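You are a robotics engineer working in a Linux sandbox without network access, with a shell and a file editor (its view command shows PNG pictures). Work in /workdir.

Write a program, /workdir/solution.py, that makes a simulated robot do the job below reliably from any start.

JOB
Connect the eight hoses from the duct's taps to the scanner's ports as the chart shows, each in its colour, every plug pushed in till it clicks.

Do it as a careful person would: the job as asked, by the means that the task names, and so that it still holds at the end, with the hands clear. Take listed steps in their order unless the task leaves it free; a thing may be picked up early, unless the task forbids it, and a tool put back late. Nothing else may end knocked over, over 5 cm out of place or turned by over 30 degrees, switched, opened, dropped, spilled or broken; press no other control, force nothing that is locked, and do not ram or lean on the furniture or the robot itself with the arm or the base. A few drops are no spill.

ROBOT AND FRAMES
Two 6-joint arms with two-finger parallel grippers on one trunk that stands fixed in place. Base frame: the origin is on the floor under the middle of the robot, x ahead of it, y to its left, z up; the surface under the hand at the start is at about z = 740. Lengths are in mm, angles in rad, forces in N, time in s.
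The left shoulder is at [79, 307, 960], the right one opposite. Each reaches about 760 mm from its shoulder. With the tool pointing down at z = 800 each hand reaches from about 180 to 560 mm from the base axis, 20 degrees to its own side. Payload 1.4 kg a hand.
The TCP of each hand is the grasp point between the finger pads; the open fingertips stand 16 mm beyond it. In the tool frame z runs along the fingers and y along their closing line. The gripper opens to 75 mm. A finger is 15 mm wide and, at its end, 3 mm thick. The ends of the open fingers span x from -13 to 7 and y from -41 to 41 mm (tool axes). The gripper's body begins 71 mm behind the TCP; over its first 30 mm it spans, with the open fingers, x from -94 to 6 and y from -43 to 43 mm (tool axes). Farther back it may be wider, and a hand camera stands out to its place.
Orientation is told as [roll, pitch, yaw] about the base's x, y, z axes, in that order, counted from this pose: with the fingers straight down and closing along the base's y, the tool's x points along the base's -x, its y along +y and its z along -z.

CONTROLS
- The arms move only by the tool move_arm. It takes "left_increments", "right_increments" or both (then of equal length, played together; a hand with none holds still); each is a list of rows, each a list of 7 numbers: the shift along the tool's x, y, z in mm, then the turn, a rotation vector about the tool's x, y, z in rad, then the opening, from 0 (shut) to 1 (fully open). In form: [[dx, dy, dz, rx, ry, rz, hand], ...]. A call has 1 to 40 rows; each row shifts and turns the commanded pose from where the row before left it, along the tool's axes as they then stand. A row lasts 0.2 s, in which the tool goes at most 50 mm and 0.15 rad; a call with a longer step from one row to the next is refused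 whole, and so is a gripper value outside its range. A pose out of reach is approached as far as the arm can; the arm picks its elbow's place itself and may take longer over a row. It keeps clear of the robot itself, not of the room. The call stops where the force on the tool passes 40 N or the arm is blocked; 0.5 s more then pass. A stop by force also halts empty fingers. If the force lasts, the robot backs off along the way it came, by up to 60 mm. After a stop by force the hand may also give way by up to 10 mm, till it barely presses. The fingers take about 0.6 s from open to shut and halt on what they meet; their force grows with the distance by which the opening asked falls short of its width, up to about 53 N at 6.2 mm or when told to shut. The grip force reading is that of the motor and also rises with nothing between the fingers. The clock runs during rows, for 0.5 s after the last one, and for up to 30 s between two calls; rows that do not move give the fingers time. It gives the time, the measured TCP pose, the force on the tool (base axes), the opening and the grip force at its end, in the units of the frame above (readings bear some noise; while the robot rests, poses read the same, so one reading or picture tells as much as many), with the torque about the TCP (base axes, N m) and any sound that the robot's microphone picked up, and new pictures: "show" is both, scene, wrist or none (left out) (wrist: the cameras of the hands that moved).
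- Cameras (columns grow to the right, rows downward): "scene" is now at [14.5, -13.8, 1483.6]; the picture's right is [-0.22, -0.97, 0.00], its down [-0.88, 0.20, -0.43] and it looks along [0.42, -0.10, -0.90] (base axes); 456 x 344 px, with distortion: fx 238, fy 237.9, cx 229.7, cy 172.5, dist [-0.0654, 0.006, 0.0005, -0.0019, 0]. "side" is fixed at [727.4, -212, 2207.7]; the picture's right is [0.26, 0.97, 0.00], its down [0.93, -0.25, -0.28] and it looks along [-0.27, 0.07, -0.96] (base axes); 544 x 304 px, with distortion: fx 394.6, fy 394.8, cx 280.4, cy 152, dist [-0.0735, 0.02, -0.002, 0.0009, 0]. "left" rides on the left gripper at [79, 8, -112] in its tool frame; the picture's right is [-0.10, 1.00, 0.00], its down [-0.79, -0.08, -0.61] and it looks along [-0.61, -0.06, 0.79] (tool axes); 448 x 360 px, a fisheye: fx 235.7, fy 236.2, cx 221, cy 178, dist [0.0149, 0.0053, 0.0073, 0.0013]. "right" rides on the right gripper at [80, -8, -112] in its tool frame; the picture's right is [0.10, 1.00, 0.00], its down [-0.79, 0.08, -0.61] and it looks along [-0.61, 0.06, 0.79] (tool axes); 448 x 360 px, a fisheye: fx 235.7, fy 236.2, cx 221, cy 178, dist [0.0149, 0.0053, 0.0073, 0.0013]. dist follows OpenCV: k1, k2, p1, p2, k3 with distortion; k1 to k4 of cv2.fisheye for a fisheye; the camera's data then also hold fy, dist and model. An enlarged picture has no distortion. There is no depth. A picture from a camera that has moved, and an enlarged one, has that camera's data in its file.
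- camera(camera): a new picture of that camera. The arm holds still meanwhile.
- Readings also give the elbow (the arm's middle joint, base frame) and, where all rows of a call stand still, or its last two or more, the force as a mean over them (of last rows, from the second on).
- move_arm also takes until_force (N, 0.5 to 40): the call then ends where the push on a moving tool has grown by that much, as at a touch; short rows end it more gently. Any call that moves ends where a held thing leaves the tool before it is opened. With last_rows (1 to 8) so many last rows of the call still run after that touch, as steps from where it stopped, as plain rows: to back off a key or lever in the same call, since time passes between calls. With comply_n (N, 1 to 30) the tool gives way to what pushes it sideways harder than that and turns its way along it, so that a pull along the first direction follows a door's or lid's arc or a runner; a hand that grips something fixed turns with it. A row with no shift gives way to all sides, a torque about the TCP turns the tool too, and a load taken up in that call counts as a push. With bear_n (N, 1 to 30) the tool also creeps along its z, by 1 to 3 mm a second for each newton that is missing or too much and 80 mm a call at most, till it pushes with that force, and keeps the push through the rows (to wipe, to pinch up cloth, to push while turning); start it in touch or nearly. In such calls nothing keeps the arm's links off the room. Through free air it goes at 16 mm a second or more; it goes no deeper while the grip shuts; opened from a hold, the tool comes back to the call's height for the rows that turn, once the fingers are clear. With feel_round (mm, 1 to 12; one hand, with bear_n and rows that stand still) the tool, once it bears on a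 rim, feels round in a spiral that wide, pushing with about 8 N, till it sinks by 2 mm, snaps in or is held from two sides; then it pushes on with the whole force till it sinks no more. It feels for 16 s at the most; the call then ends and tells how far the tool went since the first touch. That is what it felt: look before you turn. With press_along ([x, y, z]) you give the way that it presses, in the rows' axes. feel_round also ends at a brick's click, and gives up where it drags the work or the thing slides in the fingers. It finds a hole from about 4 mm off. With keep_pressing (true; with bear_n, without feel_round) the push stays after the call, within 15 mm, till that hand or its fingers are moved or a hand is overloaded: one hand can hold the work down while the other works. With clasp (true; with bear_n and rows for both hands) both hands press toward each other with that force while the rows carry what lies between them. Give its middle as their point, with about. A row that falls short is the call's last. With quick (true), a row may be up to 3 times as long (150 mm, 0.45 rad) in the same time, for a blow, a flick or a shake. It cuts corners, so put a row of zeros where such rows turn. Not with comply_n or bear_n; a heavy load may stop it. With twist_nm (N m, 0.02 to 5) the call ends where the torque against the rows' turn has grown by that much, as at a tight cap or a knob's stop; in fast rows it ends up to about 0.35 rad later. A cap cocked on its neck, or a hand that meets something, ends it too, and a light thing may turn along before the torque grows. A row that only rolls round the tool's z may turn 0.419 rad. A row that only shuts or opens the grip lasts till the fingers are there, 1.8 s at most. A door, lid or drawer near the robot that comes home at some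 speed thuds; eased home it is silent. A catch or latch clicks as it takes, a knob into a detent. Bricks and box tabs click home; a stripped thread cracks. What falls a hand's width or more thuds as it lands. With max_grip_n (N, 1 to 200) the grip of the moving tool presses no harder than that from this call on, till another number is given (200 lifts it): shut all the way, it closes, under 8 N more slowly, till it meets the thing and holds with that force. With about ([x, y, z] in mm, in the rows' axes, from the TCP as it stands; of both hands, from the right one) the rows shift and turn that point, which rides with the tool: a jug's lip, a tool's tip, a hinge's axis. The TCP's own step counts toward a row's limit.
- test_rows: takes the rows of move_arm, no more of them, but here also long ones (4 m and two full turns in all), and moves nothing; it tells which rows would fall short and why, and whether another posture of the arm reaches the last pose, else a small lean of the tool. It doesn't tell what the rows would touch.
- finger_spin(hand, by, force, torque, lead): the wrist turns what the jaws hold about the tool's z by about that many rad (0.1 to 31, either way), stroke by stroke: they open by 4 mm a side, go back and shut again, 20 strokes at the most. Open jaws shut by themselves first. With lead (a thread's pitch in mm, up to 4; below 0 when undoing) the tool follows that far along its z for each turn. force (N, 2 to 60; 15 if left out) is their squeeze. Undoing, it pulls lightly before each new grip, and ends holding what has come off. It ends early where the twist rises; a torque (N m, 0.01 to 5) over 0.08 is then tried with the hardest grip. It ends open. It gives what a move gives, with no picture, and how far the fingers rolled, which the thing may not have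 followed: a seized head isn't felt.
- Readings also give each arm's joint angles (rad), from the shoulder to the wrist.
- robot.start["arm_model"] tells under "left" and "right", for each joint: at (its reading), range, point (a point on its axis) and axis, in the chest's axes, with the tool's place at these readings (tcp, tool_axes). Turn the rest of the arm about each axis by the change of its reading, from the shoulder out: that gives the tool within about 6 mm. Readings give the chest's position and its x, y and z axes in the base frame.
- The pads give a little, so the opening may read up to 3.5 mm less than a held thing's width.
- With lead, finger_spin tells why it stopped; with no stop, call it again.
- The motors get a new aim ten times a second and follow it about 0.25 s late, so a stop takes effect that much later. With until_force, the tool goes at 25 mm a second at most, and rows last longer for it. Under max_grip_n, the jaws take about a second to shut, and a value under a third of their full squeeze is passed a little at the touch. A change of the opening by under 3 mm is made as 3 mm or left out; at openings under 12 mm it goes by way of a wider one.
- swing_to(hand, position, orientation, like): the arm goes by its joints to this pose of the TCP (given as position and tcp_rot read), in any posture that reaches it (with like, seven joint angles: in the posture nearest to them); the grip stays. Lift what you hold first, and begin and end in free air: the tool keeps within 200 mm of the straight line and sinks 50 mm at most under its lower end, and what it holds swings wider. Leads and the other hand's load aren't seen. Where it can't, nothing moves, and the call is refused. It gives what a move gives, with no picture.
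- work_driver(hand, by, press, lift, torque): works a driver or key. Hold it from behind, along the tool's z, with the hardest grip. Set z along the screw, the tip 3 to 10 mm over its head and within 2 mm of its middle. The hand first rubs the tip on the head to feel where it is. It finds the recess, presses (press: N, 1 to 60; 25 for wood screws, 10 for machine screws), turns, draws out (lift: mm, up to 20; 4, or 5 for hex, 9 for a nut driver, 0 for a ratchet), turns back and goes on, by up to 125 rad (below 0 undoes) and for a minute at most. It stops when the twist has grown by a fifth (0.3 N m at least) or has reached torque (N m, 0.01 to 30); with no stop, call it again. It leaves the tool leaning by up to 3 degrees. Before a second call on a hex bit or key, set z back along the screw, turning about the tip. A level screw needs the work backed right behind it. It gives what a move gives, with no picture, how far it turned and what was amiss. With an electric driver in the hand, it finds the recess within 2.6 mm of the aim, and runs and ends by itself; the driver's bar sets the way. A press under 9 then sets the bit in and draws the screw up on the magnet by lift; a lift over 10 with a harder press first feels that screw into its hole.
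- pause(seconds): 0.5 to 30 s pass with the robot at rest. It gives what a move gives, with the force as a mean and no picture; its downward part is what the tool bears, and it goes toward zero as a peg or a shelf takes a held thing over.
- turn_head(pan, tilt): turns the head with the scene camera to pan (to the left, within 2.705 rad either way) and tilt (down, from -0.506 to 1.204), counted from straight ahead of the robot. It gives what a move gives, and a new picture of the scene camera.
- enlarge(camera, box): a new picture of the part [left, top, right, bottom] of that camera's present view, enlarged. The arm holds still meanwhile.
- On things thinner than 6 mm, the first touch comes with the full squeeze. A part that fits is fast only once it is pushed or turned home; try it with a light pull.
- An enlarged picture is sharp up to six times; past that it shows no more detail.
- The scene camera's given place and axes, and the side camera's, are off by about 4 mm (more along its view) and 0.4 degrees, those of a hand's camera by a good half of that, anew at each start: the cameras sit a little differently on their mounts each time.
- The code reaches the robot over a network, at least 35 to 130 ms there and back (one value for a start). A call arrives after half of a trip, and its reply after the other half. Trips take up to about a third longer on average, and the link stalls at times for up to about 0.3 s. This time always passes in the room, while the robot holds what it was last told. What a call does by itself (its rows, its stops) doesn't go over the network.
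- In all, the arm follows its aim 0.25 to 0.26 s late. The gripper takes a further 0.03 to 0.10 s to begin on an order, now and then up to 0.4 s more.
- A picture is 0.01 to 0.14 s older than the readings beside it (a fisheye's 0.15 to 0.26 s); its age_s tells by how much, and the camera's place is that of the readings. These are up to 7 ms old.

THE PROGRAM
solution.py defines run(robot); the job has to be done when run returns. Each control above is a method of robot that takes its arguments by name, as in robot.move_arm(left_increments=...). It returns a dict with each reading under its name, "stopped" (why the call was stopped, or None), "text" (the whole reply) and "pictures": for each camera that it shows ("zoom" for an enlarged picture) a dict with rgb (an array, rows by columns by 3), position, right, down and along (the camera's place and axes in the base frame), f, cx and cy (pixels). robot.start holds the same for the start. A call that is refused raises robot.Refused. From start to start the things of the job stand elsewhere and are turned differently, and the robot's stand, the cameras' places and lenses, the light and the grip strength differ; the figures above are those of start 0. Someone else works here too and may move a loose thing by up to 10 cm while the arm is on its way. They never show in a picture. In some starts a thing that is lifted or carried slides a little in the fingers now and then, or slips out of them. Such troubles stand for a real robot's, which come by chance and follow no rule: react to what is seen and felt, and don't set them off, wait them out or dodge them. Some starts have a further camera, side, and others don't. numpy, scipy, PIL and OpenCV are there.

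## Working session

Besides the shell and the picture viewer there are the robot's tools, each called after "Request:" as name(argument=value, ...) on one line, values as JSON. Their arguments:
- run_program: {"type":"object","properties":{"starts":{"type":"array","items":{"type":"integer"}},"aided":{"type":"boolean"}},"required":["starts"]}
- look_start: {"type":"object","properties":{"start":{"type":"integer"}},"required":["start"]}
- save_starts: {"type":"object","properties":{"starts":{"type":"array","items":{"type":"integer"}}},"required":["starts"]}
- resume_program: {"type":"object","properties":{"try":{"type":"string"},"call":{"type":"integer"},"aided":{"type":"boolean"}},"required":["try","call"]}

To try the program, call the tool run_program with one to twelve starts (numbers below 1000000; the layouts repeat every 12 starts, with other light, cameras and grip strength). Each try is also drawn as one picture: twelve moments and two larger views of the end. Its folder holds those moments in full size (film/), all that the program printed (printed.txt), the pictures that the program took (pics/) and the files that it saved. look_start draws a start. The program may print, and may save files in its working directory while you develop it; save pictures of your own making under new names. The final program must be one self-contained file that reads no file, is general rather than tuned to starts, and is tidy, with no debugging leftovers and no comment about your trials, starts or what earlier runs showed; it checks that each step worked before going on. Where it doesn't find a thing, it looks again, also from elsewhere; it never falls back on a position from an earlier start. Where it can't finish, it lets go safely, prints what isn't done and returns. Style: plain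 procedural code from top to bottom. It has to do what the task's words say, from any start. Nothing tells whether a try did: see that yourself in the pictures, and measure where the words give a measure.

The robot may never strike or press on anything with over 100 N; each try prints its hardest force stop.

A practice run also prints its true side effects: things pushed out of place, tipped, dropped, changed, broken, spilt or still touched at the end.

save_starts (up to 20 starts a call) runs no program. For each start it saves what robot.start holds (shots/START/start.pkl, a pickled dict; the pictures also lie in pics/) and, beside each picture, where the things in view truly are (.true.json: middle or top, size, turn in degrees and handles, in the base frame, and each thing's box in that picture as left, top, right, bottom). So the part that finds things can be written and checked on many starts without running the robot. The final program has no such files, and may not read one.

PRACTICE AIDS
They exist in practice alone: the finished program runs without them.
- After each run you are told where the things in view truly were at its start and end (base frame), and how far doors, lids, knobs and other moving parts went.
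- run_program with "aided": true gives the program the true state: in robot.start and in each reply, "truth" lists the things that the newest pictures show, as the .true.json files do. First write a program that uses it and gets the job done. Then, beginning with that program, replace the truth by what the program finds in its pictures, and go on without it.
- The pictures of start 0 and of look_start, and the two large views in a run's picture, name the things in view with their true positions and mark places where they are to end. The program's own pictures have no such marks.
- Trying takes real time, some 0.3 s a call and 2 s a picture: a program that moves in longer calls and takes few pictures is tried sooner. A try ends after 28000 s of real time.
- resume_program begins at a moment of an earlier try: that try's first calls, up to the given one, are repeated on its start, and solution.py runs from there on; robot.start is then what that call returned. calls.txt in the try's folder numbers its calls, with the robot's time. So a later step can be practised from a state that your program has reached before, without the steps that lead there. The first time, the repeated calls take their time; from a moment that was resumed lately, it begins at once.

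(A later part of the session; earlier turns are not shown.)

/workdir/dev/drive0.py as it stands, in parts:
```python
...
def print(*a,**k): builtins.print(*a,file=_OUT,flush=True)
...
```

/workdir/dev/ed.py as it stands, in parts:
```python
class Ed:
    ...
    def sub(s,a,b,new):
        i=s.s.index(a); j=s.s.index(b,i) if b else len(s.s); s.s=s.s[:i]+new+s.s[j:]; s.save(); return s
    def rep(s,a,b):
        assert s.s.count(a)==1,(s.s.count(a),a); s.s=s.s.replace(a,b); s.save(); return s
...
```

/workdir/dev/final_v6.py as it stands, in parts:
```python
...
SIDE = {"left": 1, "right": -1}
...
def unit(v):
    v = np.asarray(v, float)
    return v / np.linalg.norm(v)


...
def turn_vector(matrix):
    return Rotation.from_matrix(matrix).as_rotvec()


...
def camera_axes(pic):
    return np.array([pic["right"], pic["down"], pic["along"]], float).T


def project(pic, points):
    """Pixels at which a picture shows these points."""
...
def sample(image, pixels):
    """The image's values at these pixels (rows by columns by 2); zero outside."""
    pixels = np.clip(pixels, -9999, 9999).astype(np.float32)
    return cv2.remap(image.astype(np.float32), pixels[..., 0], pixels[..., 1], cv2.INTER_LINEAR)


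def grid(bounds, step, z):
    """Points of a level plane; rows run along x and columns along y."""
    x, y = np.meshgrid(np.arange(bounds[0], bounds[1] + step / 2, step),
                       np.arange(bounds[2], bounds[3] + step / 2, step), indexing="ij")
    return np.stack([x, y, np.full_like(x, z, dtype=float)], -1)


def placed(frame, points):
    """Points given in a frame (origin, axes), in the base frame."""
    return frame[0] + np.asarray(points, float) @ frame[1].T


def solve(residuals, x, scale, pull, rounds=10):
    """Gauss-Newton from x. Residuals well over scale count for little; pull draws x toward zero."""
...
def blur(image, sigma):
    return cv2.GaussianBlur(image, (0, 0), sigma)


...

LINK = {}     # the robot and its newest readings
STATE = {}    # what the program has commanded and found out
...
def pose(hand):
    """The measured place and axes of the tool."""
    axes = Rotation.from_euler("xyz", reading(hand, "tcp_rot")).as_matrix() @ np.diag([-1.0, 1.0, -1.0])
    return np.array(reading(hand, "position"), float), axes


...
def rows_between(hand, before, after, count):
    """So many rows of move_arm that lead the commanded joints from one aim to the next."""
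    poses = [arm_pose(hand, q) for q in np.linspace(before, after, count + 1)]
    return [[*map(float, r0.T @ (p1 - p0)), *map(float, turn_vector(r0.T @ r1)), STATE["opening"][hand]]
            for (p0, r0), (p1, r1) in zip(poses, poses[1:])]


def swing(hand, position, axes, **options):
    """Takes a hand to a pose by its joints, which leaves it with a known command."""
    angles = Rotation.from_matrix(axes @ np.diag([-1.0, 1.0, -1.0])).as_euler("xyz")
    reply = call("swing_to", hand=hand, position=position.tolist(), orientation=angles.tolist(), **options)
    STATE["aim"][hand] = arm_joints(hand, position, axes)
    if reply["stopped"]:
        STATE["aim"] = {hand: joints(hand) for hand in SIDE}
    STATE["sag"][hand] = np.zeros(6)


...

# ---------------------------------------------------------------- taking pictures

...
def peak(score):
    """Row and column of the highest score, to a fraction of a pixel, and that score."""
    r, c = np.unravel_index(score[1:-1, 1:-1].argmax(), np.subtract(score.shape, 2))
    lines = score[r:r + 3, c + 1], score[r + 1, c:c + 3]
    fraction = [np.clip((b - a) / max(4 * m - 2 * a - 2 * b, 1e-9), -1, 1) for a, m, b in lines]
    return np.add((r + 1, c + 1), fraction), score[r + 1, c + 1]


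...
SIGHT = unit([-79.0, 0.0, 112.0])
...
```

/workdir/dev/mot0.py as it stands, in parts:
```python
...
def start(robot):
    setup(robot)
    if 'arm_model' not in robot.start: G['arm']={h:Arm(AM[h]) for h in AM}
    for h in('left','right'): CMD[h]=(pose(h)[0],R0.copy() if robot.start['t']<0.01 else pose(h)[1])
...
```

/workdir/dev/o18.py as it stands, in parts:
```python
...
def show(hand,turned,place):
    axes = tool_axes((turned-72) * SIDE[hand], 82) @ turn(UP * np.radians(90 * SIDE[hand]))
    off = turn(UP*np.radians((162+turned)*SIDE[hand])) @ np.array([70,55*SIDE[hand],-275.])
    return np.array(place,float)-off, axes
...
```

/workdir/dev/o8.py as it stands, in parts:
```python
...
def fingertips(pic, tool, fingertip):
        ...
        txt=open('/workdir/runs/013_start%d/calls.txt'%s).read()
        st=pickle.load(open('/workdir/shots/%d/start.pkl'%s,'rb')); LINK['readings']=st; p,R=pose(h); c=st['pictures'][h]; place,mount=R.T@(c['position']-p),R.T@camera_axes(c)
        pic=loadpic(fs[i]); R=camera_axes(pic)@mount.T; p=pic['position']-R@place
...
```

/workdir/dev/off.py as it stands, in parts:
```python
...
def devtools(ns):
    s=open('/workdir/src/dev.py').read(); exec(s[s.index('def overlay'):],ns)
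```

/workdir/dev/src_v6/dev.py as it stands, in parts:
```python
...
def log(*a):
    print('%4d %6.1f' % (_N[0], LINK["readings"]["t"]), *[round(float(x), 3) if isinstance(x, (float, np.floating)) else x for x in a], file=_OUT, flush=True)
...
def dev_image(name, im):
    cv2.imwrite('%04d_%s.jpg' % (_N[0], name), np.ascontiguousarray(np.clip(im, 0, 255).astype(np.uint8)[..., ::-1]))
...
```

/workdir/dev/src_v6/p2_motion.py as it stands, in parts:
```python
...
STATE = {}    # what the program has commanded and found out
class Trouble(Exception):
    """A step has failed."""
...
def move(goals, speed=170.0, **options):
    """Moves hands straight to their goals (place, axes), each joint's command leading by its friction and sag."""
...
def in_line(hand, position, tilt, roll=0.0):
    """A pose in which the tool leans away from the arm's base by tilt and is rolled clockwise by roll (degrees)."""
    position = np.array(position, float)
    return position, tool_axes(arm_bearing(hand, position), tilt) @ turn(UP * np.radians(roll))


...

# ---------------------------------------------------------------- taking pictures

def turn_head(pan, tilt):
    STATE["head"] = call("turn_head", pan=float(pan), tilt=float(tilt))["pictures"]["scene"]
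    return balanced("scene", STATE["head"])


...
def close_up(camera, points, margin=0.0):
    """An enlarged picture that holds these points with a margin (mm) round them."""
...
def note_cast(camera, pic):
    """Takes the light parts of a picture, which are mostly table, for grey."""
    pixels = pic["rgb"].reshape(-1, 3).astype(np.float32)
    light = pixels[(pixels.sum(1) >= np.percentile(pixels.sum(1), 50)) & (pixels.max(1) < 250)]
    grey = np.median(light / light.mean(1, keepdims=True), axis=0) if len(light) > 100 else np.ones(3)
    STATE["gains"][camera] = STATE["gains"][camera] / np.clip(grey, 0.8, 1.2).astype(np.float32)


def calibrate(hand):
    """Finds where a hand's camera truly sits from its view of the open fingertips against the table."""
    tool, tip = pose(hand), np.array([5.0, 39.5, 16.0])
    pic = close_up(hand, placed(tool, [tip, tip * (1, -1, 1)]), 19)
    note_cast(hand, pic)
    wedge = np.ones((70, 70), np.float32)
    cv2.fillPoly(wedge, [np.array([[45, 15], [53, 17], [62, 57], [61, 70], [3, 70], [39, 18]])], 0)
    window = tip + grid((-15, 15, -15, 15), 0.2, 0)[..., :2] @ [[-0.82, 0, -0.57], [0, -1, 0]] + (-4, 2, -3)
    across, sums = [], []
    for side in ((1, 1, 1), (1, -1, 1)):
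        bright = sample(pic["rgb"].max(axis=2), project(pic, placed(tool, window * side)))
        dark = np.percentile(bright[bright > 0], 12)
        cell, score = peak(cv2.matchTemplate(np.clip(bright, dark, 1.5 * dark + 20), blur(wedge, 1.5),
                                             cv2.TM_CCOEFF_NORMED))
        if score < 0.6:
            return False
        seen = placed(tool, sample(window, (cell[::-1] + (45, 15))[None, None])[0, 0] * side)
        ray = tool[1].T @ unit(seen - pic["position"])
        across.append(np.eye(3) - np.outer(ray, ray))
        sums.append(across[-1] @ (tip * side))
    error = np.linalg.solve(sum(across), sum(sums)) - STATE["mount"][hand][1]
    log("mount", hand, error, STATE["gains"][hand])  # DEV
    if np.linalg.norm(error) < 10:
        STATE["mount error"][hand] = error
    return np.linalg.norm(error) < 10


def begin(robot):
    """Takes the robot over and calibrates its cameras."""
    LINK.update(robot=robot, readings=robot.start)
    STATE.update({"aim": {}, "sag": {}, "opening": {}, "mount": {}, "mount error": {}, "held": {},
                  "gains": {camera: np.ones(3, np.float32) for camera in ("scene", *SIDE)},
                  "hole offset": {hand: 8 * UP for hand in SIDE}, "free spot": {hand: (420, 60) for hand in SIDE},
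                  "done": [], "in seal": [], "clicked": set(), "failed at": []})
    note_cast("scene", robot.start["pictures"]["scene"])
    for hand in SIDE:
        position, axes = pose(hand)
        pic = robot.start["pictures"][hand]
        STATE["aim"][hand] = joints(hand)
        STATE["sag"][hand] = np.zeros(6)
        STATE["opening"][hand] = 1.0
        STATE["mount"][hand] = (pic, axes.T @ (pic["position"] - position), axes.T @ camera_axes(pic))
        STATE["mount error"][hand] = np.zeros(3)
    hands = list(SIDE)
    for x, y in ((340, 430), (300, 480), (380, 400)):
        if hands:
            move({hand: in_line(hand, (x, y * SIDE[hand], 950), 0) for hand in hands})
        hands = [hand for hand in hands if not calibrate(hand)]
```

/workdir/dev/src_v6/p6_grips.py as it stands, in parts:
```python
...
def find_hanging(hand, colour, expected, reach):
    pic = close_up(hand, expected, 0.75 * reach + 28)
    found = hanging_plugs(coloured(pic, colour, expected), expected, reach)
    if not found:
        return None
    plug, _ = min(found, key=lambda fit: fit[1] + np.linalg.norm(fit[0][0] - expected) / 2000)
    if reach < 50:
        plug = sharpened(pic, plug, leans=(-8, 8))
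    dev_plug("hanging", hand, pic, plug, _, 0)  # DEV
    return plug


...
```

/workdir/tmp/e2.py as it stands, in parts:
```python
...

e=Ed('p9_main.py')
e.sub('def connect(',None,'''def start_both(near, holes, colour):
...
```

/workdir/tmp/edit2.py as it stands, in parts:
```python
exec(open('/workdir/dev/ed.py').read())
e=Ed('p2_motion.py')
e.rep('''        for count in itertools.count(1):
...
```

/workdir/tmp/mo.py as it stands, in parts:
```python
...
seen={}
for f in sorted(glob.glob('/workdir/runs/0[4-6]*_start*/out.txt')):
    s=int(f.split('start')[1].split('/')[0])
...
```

View /workdir/tmp/m.png

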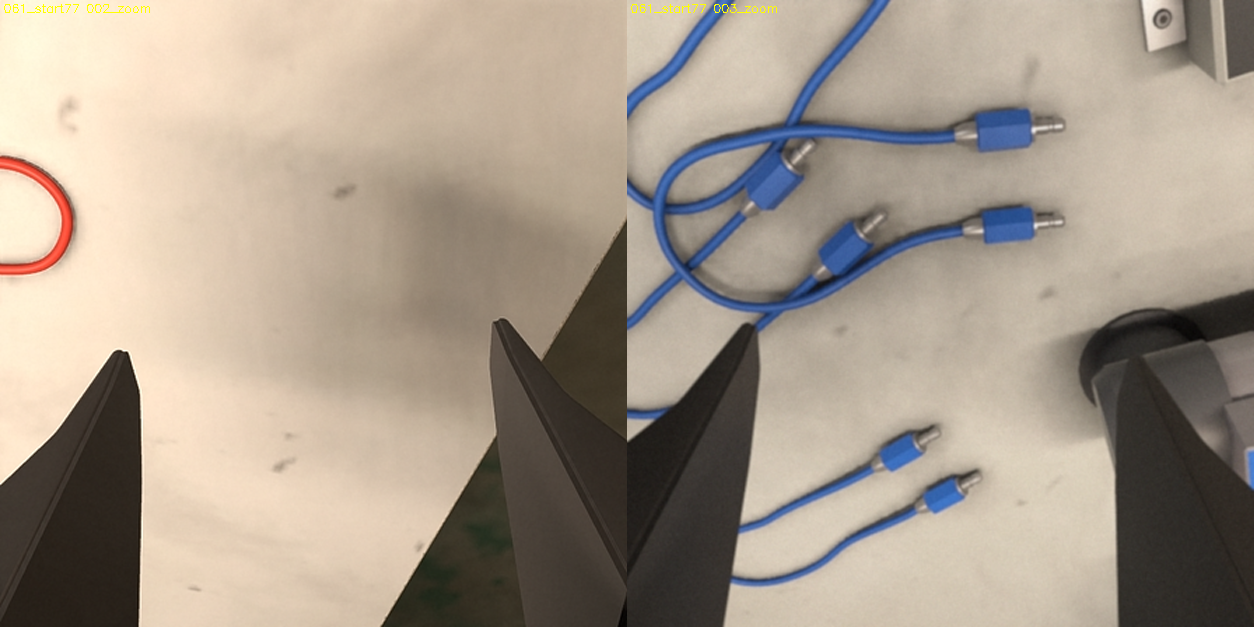

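```bash
cd /workdir; cat runs/061_start77/pics/003_zoom.json; echo; cat runs/061_start77/pics/000_right.json; echo; ls dev; grep -ln "calibrate" dev/*.py; cat dev/picof.py
```

```text
{"position": [264.0, -403.0, 1061.4], "right": [0.3269, 0.945, -0.0069], "down": [0.7459, -0.2535, 0.6159], "along": [0.5803, -0.2064, -0.7878], "f": 518.3, "cx": 226.6, "cy": 301.6, "age_s": 0.216}
{"position": [224.4, -258.3, 1133.2], "right": [-0.0991, 0.995, 0.0079], "down": [0.785, 0.0733, 0.6151], "along": [0.6115, 0.0671, -0.7884], "f": 235.7, "cx": 221.0, "cy": 178.0, "fy": 236.2, "dist": [0.0149, 0.0053, 0.0073, 0.0013], "model": "fisheye", "age_s": 0.22}
base0.py
build.py
drive0.py
e1.py
e10.py
e11.py
e12.py
e13.py
e14.py
e15.py
e16.py
e17.py
e18.py
e19.py
e2.py
e20.py
e21.py
e22.py
e23.py
e24.py
e25.py
e26.py
e27.py
e28.py
e3.py
e30.py
e31.py
e32.py
e33.py
e34.py
e35.py
e36.py
e37.py
e38.py
e4.py
e40.py
e5.py
e6.py
e7.py
e8.py
e9.py
ed.py
ent.py
ent2.py
final_v6.py
finds.py
hang.py
lag.py
lint.py
mk.sh
mot0.py
o1.py
o10.py
o11.py
o12.py
o13.py
o14.py
o15.py
o16.py
o17.py
o18.py
o19.py
o2.py
o20.py
o21.py
o22.py
o23.py
o24.py
o3.py
o4.py
o5.py
o6.py
o7.py
o8.py
o9.py
off.py
picof.py
pin.py
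pk.py
rig.npy
show.sh
src_v1
src_v2
src_v3
src_v4
src_v5
src_v6
sum.py
t1.py
t10.py
t11.py
t12.py
t2.py
t3.py
t4.py
t5.py
t6.py
t7.py
t8.py
t9.py
upgrade.py
views.py
dev/final_v6.py
import sys,os
def picof(run,call):
    d='/workdir/runs/'+run; pics=sorted((f for f in os.listdir(d+'/pics') if f.endswith('.png') and not f.startswith('000')),key=lambda f:int(f.split('_')[0]))
    calls=[int(l.split()[0]) for l in open(d+'/calls.txt') if l.strip() and l.split()[0].isdigit() and l.split()[-1] in('enlarge','turn_head','camera')]
    return d+'/pics/'+pics[calls.index(call)]
if __name__=='__main__': print(*[picof(sys.argv[1],int(c)) for c in sys.argv[2:]])
```

```bash
cd /workdir; ls shots | head -30 | tr '\n' ' '; cat > dev/cal.py <<'E'
import glob,json,pickle,os,sys,numpy as np,cv2
from PIL import Image
exec(open('/workdir/dev/final_v6.py').read())
MO={}
for s in (0,1,2):
    S=pickle.load(open('/workdir/shots/%d/start.pkl'%s,'rb')); LINK['readings']=S
    for h in SIDE:
        p,R=pose(h); pic=S['pictures'][h]; m=(R.T@(np.array(pic['position'])-p),R.T@camera_axes(pic))
        if s==0: MO[h]=m
        else: print(h,(m[0]-MO[h][0]).round(2),np.degrees(turn_vector(m[1]@MO[h][1].T)).round(2))
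def cases():
    seen=set()
    for d in sorted(glob.glob('/workdir/runs/0[4-6]*_start*'),reverse=True):
        s=int(d.split('start')[1])
        if s in seen or not os.path.exists(d+'/calls.txt'): continue
        calls=[l.split() for l in open(d+'/calls.txt') if l.split() and l.split()[0].isdigit()]
        names=[c[-1] for c in calls]
        if 'swing_to' not in names or names[:3]!=['move_arm','enlarge','enlarge']: continue
        seen.add(s); n=names[:names.index('swing_to')].count('enlarge')
        for f in sorted(glob.glob(d+'/pics/*_zoom.json'),key=lambda f:int(os.path.basename(f).split('_')[0]))[:n]:
            pic=json.load(open(f)); pic['rgb']=np.array(Image.open(f[:-4]+'png').convert('RGB')).astype(np.float32); pic['position']=np.array(pic['position'])
            h='left' if pic['position'][1]>0 else 'right'; R=camera_axes(pic)@MO[h][1].T
            yield s,h,f,pic,(pic['position']-R@MO[h][0],R)
def fit(pic,tool,h):
    tip=np.array([5.0,39.5,16.0]); wedge=np.ones((70,70),np.float32)
    cv2.fillPoly(wedge,[np.array([[45,15],[53,17],[62,57],[61,70],[3,70],[39,18]])],0)
    window=tip+grid((-15,15,-15,15),0.2,0)[...,:2]@[[-0.82,0,-0.57],[0,-1,0]]+(-4,2,-3)
    across,sums,sc,crops=[],[],[],[]
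    for side in ((1,1,1),(1,-1,1)):
        bright=sample(pic['rgb'].max(axis=2),project(pic,placed(tool,window*side)))
        dark=np.percentile(bright[bright>0],12)
        cell,score=peak(cv2.matchTemplate(np.clip(bright,dark,1.5*dark+20),blur(wedge,1.5),cv2.TM_CCOEFF_NORMED)); sc.append(score)
        seen=placed(tool,sample(window,(cell[::-1]+(45,15))[None,None])[0,0]*side)
        ray=tool[1].T@unit(seen-pic['position']); across.append(np.eye(3)-np.outer(ray,ray)); sums.append(across[-1]@(tip*side))
    return np.linalg.solve(sum(across),sum(sums))-MO[h][0],sc
if __name__=='__main__':
    rows=[(s,h,os.path.basename(f),*fit(pic,tool,h)) for s,h,f,pic,tool in cases()]
    print(len(rows))
    for r in sorted(rows,key=lambda r:min(r[4]))[:32]: print(r[0],r[0]%12,r[1],r[2],r[3].round(1),'sight %.1f'%(r[3]@SIGHT),np.round(r[4],2))
    print(np.percentile([min(r[4]) for r in rows],[10,25,50,75,90]).round(2))
E
python3 dev/cal.py
```

```text
0 1 10 11 2 24 25 26 27 28 29 3 30 31 32 33 34 35 4 5 6 7 8 9 left [-0.01 -0.12  0.05] [ 0.05 -0.2   0.05]
right [-1.63  0.69 -0.14] [ 0.01 -0.2   0.02]
left [-0.69 -0.01 -0.04] [-0.05  0.03  0.19]
right [-0.33  0.6   0.06] [-0.03  0.11  0.1 ]Traceback (most recent call last):
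  File "/workdir/dev/cal.py", line 37, in <module>
    rows=[(s,h,os.path.basename(f),*fit(pic,tool,h)) for s,h,f,pic,tool in cases()]
                                    ~~~^^^^^^^^^^^^
  File "/workdir/dev/cal.py", line 31, in fit
    dark=np.percentile(bright[bright>0],12)
    return _quantile_unchecked(
        a, q, axis, out, overwrite_input, method, keepdims, weights)
    return _ureduce(a,
                    func=_quantile_ureduce_func,
    ...<5 lines>...
                    overwrite_input=overwrite_input,
                    method=method)
    r = func(a, **kwargs)
    result = _quantile(arr,
                       quantiles=q,
    ...<2 lines>...
                       out=out,
                       weights=wgt)
    slices_having_nans = np.isnan(arr[-1, ...])
                                  ~~~^^^^^^^^^
IndexError: index -1 is out of bounds for axis 0 with size 0
```

```bash
cd /workdir; python3 - <<'E'
import sys; sys.argv=['x']
src=open('dev/cal.py').read().split("if __name__")[0]; exec(src)
n=0
for s,h,f,pic,tool in cases():
    n+=1
    if n<9 or abs(tool[1][2,2]+1)>0.01: print(s,h,f[-30:],tool[0].round(),tool[1][:,2].round(2),pic['f'],pic['cx'],pic['cy'],pic['rgb'].shape)
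    if n>40: break
E
```

```text
left [-0.01 -0.12  0.05] [ 0.05 -0.2   0.05]
right [-1.63  0.69 -0.14] [ 0.01 -0.2   0.02]
left [-0.69 -0.01 -0.04] [-0.05  0.03  0.19]
right [-0.33  0.6   0.06] [-0.03  0.11  0.1 ]
77 left 061_start77/pics/002_zoom.json [340. 430. 949.] [ 0.01  0.   -1.  ] 520.6 222.5 305.8 (448, 448, 3)
77 right 061_start77/pics/003_zoom.json [ 341. -430.  950.] [ 0.   -0.01 -1.  ] 518.3 226.6 301.6 (448, 448, 3)
83 left 060_start83/pics/002_zoom.json [342. 431. 949.] [ 0. -0. -1.] 520.6 225.0 305.8 (448, 448, 3)
83 right 060_start83/pics/003_zoom.json [ 338. -431.  948.] [-0.01 -0.01 -1.  ] 517.3 229.3 304.2 (448, 448, 3)
82 left 060_start82/pics/002_zoom.json [341. 430. 949.] [ 0.01 -0.   -1.  ] 520.6 222.5 305.8 (448, 448, 3)
82 right 060_start82/pics/003_zoom.json [ 338. -432.  950.] [-0.01 -0.01 -1.  ] 517.3 221.1 304.2 (448, 448, 3)
81 left 060_start81/pics/002_zoom.json [338. 429. 950.] [-0.  0. -1.] 520.6 222.5 305.8 (448, 448, 3)
81 right 060_start81/pics/003_zoom.json [ 338. -432.  952.] [-0.01 -0.01 -1.  ] 522.3 228.0 300.7 (448, 448, 3)
```

```bash
cd /workdir; sed -i 's|            yield s,h,f,pic,(pic|            if abs(R[2,2]+1)<0.003 and pic["cy"]>280 and pic["f"]<560: yield s,h,f,pic,(pic|' dev/cal.py; python3 dev/cal.py | tail -36
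```

```text
left [-0.69 -0.01 -0.04] [-0.05  0.03  0.19]
right [-0.33  0.6   0.06] [-0.03  0.11  0.1 ]
115
0 0 left 002_zoom.json [ 0.8 -3.5  1.8] sight 1.0 [0.65 0.97]
1 1 left 002_zoom.json [-0.5  0.1  1.7] sight 1.6 [0.68 0.96]
73 1 left 002_zoom.json [-0.  -0.2  1.3] sight 1.0 [0.68 0.95]
65 5 right 003_zoom.json [-5.7 -3.  11.2] sight 12.4 [0.69 0.87]
5 5 right 003_zoom.json [-3.  -4.3 10.1] sight 10.0 [0.69 0.87]
41 5 right 003_zoom.json [-2.9 -1.7 10.7] sight 10.4 [0.7 0.9]
77 5 right 003_zoom.json [-1.7 -0.9  8.7] sight 8.1 [0.71 0.96]
47 11 left 002_zoom.json [ 0.1  0.4 -2.1] sight -1.8 [0.72 0.95]
61 1 left 002_zoom.json [-5.3  1.5  3. ] sight 5.5 [0.72 0.94]
83 11 left 002_zoom.json [-1.9 -0.3  1.2] sight 2.0 [0.72 0.94]
48 0 left 002_zoom.json [-1.1 -0.6  1.4] sight 1.8 [0.73 0.95]
83 11 right 003_zoom.json [-1.7 -2.7  1. ] sight 1.8 [0.93 0.73]
11 11 right 003_zoom.json [ 0.4  0.9 -1.9] sight -1.8 [0.94 0.73]
52 4 right 003_zoom.json [-4.1  2.8  0.1] sight 2.4 [0.87 0.73]
4 4 left 002_zoom.json [-1.8 -0.5  0.6] sight 1.5 [0.73 0.95]
11 11 left 002_zoom.json [-1.6  1.7  2.4] sight 2.9 [0.75 0.92]
10 10 right 003_zoom.json [-3.   1.1  1.6] sight 3.1 [0.95 0.75]
75 3 left 002_zoom.json [-1.3  2.2 -0.6] sight 0.3 [0.75 0.94]
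71 11 right 003_zoom.json [-4.8  2.1  4.5] sight 6.5 [0.94 0.76]
78 6 right 003_zoom.json [-1.8 -1.4  1.8] sight 2.5 [0.94 0.76]
1 1 right 003_zoom.json [-4.8 -0.7  3.9] sight 6.0 [0.94 0.76]
3 3 right 003_zoom.json [-3.5  0.9  0.6] sight 2.5 [0.91 0.77]
73 1 right 003_zoom.json [-2.3  1.1 -0.8] sight 0.7 [0.94 0.77]
41 5 left 002_zoom.json [-5.1  2.3  1.5] sight 4.1 [0.77 0.9 ]
47 11 right 003_zoom.json [-0.9 -0.   0.6] sight 1.0 [0.94 0.77]
77 5 left 002_zoom.json [ 0.7  0.4 -1.3] sight -1.5 [0.78 0.95]
54 6 left 002_zoom.json [-3.8 -0.5  0.1] sight 2.3 [0.78 0.92]
4 4 right 003_zoom.json [-4.5  3.2  1.7] sight 4.0 [0.9  0.78]
36 0 right 003_zoom.json [-2.8  0.7  1. ] sight 2.4 [0.94 0.78]
60 0 left 002_zoom.json [-2.   2.8  0.8] sight 1.8 [0.78 0.93]
3 3 left 002_zoom.json [-3.7  1.   4.8] sight 6.1 [0.79 0.94]
36 0 left 002_zoom.json [-1.4  1.7  1.1] sight 1.7 [0.79 0.95]
[0.73 0.78 0.86 0.91 0.95]
```

```bash
cd /workdir; cat > tmp/crops.py <<'E'
src=open('/workdir/dev/cal.py').read().split("if __name__")[0]; exec(src)
tip=np.array([5.0,39.5,16.0]); poly=np.array([[45,15],[53,17],[62,57],[61,70],[3,70],[39,18]]); wedge=np.ones((70,70),np.float32); cv2.fillPoly(wedge,[poly],0)
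window=tip+grid((-15,15,-15,15),0.2,0)[...,:2]@[[-0.82,0,-0.57],[0,-1,0]]+(-4,2,-3)
rows=sorted([(min(fit(pic,tool,h)[1]),s,h,pic,tool) for s,h,f,pic,tool in cases()],key=lambda r:r[0])
tiles=[]
for sc,s,h,pic,tool in rows[:16]+rows[-4:]:
    for side in ((1,1,1),(1,-1,1)):
        rgb=sample(pic['rgb'],project(pic,placed(tool,window*side))); bright=rgb.max(axis=2); dark=np.percentile(bright[bright>0],12)
        cell,score=peak(cv2.matchTemplate(np.clip(bright,dark,1.5*dark+20),blur(wedge,1.5),cv2.TM_CCOEFF_NORMED))
        im=np.ascontiguousarray(rgb[...,::-1].astype(np.uint8)); cv2.polylines(im,[((poly+cell[::-1])*16).astype(np.int32)],False,(0,255,0),1,cv2.LINE_8,4)
        cv2.putText(im,'%d%s %.2f'%(s,h[0],score),(2,12),0,0.45,(255,0,255),1); tiles.append(im)
im=np.vstack([np.hstack(tiles[i:i+8]) for i in range(0,40,8)]); cv2.imwrite('/workdir/tmp/m.png',cv2.resize(im,None,fx=1.25,fy=1.25))
E
python3 tmp/crops.py >/dev/null
```

```text
(no output)
```

View /workdir/tmp/m.png

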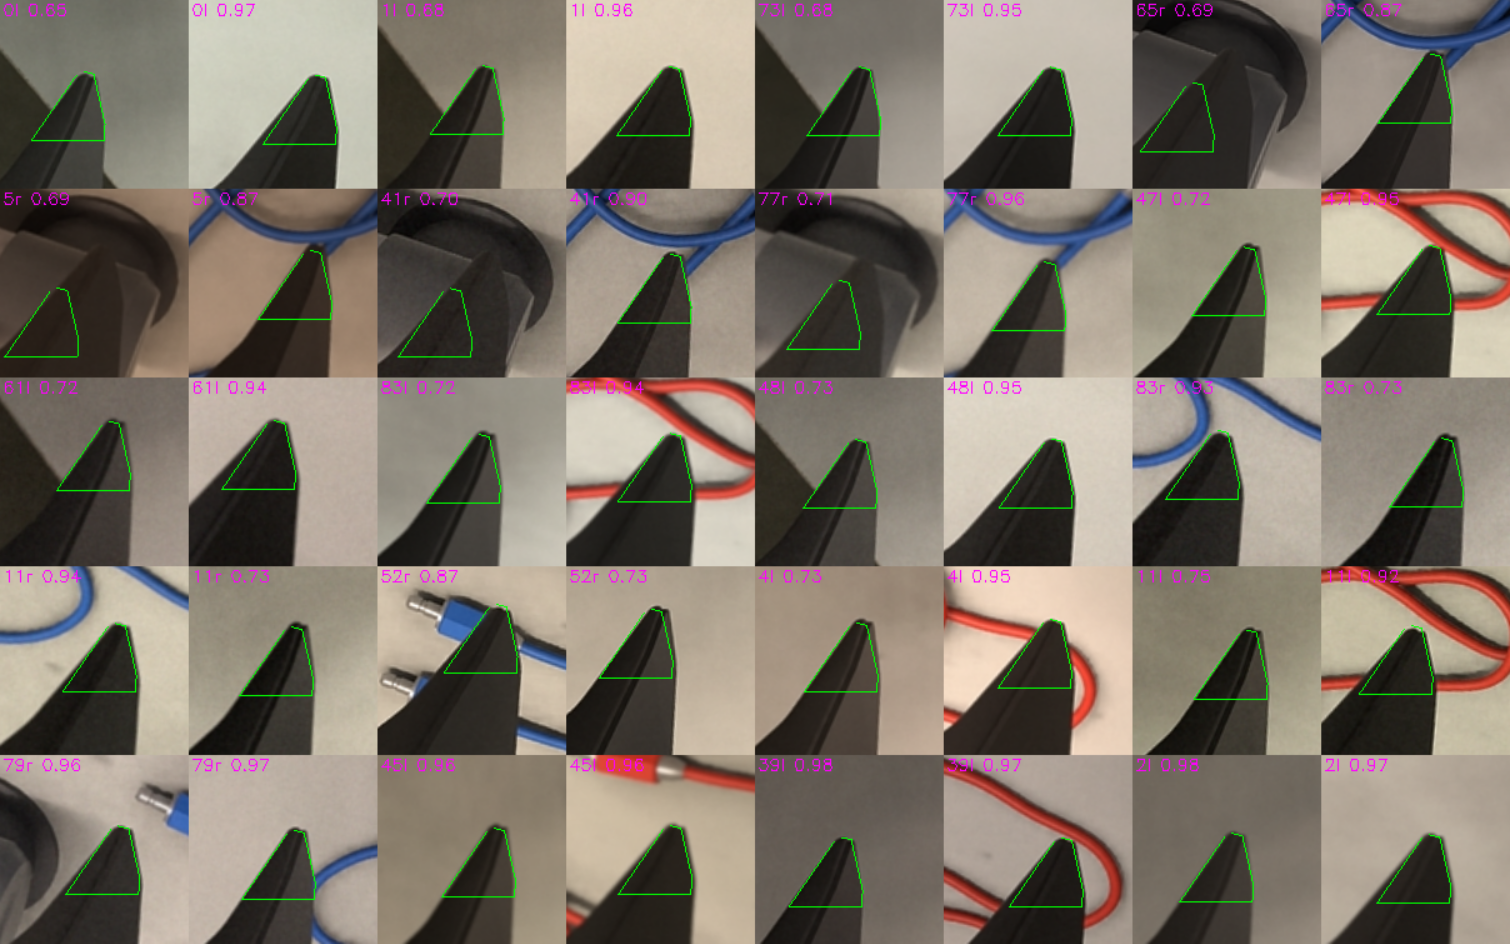

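```bash
cd /workdir; cat > tmp/edit3.py <<'E'
exec(open('/workdir/dev/ed.py').read())
e=Ed('p2_motion.py')
e.sub('def calibrate(hand):','def begin(robot):','''def calibrate(hand, views):
    """Finds where a hand's camera truly sits from its views (tool pose, picture) of the dark, open fingertips.

    At each point the lightest view counts, so that a dark thing behind a finger in one of them does no harm.
    """
    wedge = np.ones((70, 70), np.float32)
    cv2.fillPoly(wedge, [np.array([[45, 15], [53, 17], [62, 57], [61, 70], [3, 70], [39, 18]])], 0)
    window = OPEN_TIP + grid((-15, 15, -15, 15), 0.2, 0)[..., :2] @ [[-0.82, 0, -0.57], [0, -1, 0]] + (-4, 2, -3)
    eye, across, sums = STATE["mount"][hand][1], [], []
    for side in ((1, 1, 1), (1, -1, 1)):
        bright = np.max([sample(pic["rgb"].max(axis=2), project(pic, placed(tool, window * side)))
                         for tool, pic in views], axis=0)
        dark = np.percentile(bright[bright > 0], 12)
        cell, score = peak(cv2.matchTemplate(np.clip(bright, dark, 1.5 * dark + 20), blur(wedge, 1.5),
                                             cv2.TM_CCOEFF_NORMED))
        dev_tip(hand, side, bright, cell, score)  # DEV
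        if score < 0.55:
            return False
        ray = unit(sample(window, (cell[::-1] + (45, 15))[None, None])[0, 0] * side - eye)
        across.append(np.eye(3) - np.outer(ray, ray))
        sums.append(across[-1] @ (OPEN_TIP * side))
    STATE["mount error"][hand] = np.linalg.solve(sum(across), sum(sums)) - eye
    log("mount", hand, STATE["mount error"][hand], STATE["gains"][hand])  # DEV
    return True


def calibrate_hands():
    """Calibrates the hands' cameras over the table, from three places and, if need be, from three more."""
    views = {hand: [] for hand in SIDE}
    for places in (((340, 430), (300, 480), (290, 400)), ((370, 500), (250, 540), (380, 380))):
        for x, y in places:
            move({hand: in_line(hand, (x, y * SIDE[hand], 950), 0) for hand in views})
            for hand in views:
                tips = placed(pose(hand), [OPEN_TIP, OPEN_TIP * (1, -1, 1)])
                views[hand].append((pose(hand), close_up(hand, tips, 19)))
        for hand in list(views):
            if calibrate(hand, views[hand]):
                note_cast(hand, views.pop(hand)[0][1])
        if not views:
            return
    raise Trouble("a hand's camera does not show the fingertips")


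''')
e.sub('    hands = list(SIDE)\n',None,'')
e.rep('"""Takes the robot over and calibrates its cameras."""','"""Takes the robot over."""')
e.rep('''# ---------------------------------------------------------------- taking pictures

''','''# ---------------------------------------------------------------- taking pictures

OPEN_TIP = np.array([5.0, 39.5, 16.0])    # the corner of an open finger, in the tool's frame


''')
e=Ed('p9_main.py')
e.rep('''        begin(robot)
''','''        begin(robot)
        calibrate_hands()
''')
open('/workdir/src/dev.py','a').write('''def dev_tip(hand, side, bright, cell, score):
    im = np.dstack([bright] * 3).astype(np.uint8).copy(); poly = np.array([[45, 15], [53, 17], [62, 57], [61, 70], [3, 70], [39, 18]])
    cv2.polylines(im, [((poly + cell[::-1]) * 16).astype(np.int32)], False, (0, 255, 0), 1, cv2.LINE_8, 4); cv2.putText(im, '%s %.2f' % (hand[0], score), (2, 12), 0, 0.45, (255, 0, 255), 1)
    dev_image('tip%s%d' % (hand[0], side[1] > 0), im)
''')
E
python3 tmp/edit3.py; tail -22 src/p2_motion.py
awk '$4=="turn_head"{printf "%s@%s ", $1,$2}' runs/060_start73/calls.txt; ls runs/060_start73/film
```

```text
                note_cast(hand, views.pop(hand)[0][1])
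        if not views:
            return
    raise Trouble("a hand's camera does not show the fingertips")


def begin(robot):
    """Takes the robot over."""
    LINK.update(robot=robot, readings=robot.start)
    STATE.update({"aim": {}, "sag": {}, "opening": {}, "mount": {}, "mount error": {}, "held": {},
                  "gains": {camera: np.ones(3, np.float32) for camera in ("scene", *SIDE)},
                  "hole offset": {hand: 8 * UP for hand in SIDE}, "free spot": {hand: (420, 60) for hand in SIDE},
                  "done": [], "in seal": [], "clicked": set(), "failed at": []})
    note_cast("scene", robot.start["pictures"]["scene"])
    for hand in SIDE:
        position, axes = pose(hand)
        pic = robot.start["pictures"][hand]
        STATE["aim"][hand] = joints(hand)
        STATE["sag"][hand] = np.zeros(6)
        STATE["opening"][hand] = 1.0
        STATE["mount"][hand] = (pic, axes.T @ (pic["position"] - position), axes.T @ camera_axes(pic))
        STATE["mount error"][hand] = np.zeros(3)
8@9.1 14@10.9 92@134.4 104@153.6 118@174.8 139@214.3 220@340.2 241@378.6 317@498.0 346@540.4 438@675.9 510@795.4 587@917.3 661@1037.5 666@1042.8 672@1046.5 677@1051.5 683@1055.2 688@1060.6 694@1064.4 715@1098.2 736@1127.1 757@1158.2 00_0s.png
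01_75s.png
02_132s.png
03_226s.png
04_340s.png
05_573s.png
06_676s.png
07_883s.png
08_1038s.png
09_1064s.png
10_1158s.png
11_1297s.png
```

```bash
cd /workdir; cat > tmp/edit4.py <<'E'
exec(open('/workdir/dev/ed.py').read())
e=Ed('p2_motion.py')
e.rep('''def calibrate(hand, views):
    """Finds where a hand's camera truly sits from its views (tool pose, picture) of the dark, open fingertips.

    At each point the lightest view counts, so that a dark thing behind a finger in one of them does no harm.
''','''def mount_error(hand, views):
    """How far a hand's camera sits off its given place, from its views (tool pose, picture) of the open fingertips.

    At each point the lightest view counts, so that a dark thing behind a finger in one of them does no harm.
    None if the fingertips don't show.
''')
e.rep('''            return False
        ray = unit(''','''            return None
        ray = unit(''')
e.sub('''    STATE["mount error"][hand] = np.linalg.solve''','def begin(robot):','''    return np.linalg.solve(sum(across), sum(sums)) - eye


def calibrate_hands():
    """Calibrates the hands' cameras over the table, from three places and, if need be, from three more."""
    views = {hand: [] for hand in SIDE}
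    for places in (((340, 430), (300, 480), (290, 400)), ((370, 500), (250, 540), (380, 380))):
        for x, y in places:
            move({hand: in_line(hand, (x, y * SIDE[hand], 950), 0) for hand in SIDE})
            for hand in SIDE:
                tips = placed(pose(hand), [OPEN_TIP, OPEN_TIP * (1, -1, 1)])
                views[hand].append((pose(hand), close_up(hand, tips, 19)))
        errors = {hand: mount_error(hand, views[hand]) for hand in SIDE}
        if all(error is not None for error in errors.values()):
            break
    for hand, error in errors.items():
        note_cast(hand, views[hand][0][1])
        if error is not None:
            STATE["mount error"][hand] = error
        log("mount", hand, error, STATE["gains"][hand])  # DEV


''')
E
python3 tmp/edit4.py; python3 montage.py tmp/m.png 3 1 $(python3 dev/picof.py 060_start73 661 662 663 664 665 694 715 736 757)
```

```text
(no output)
```

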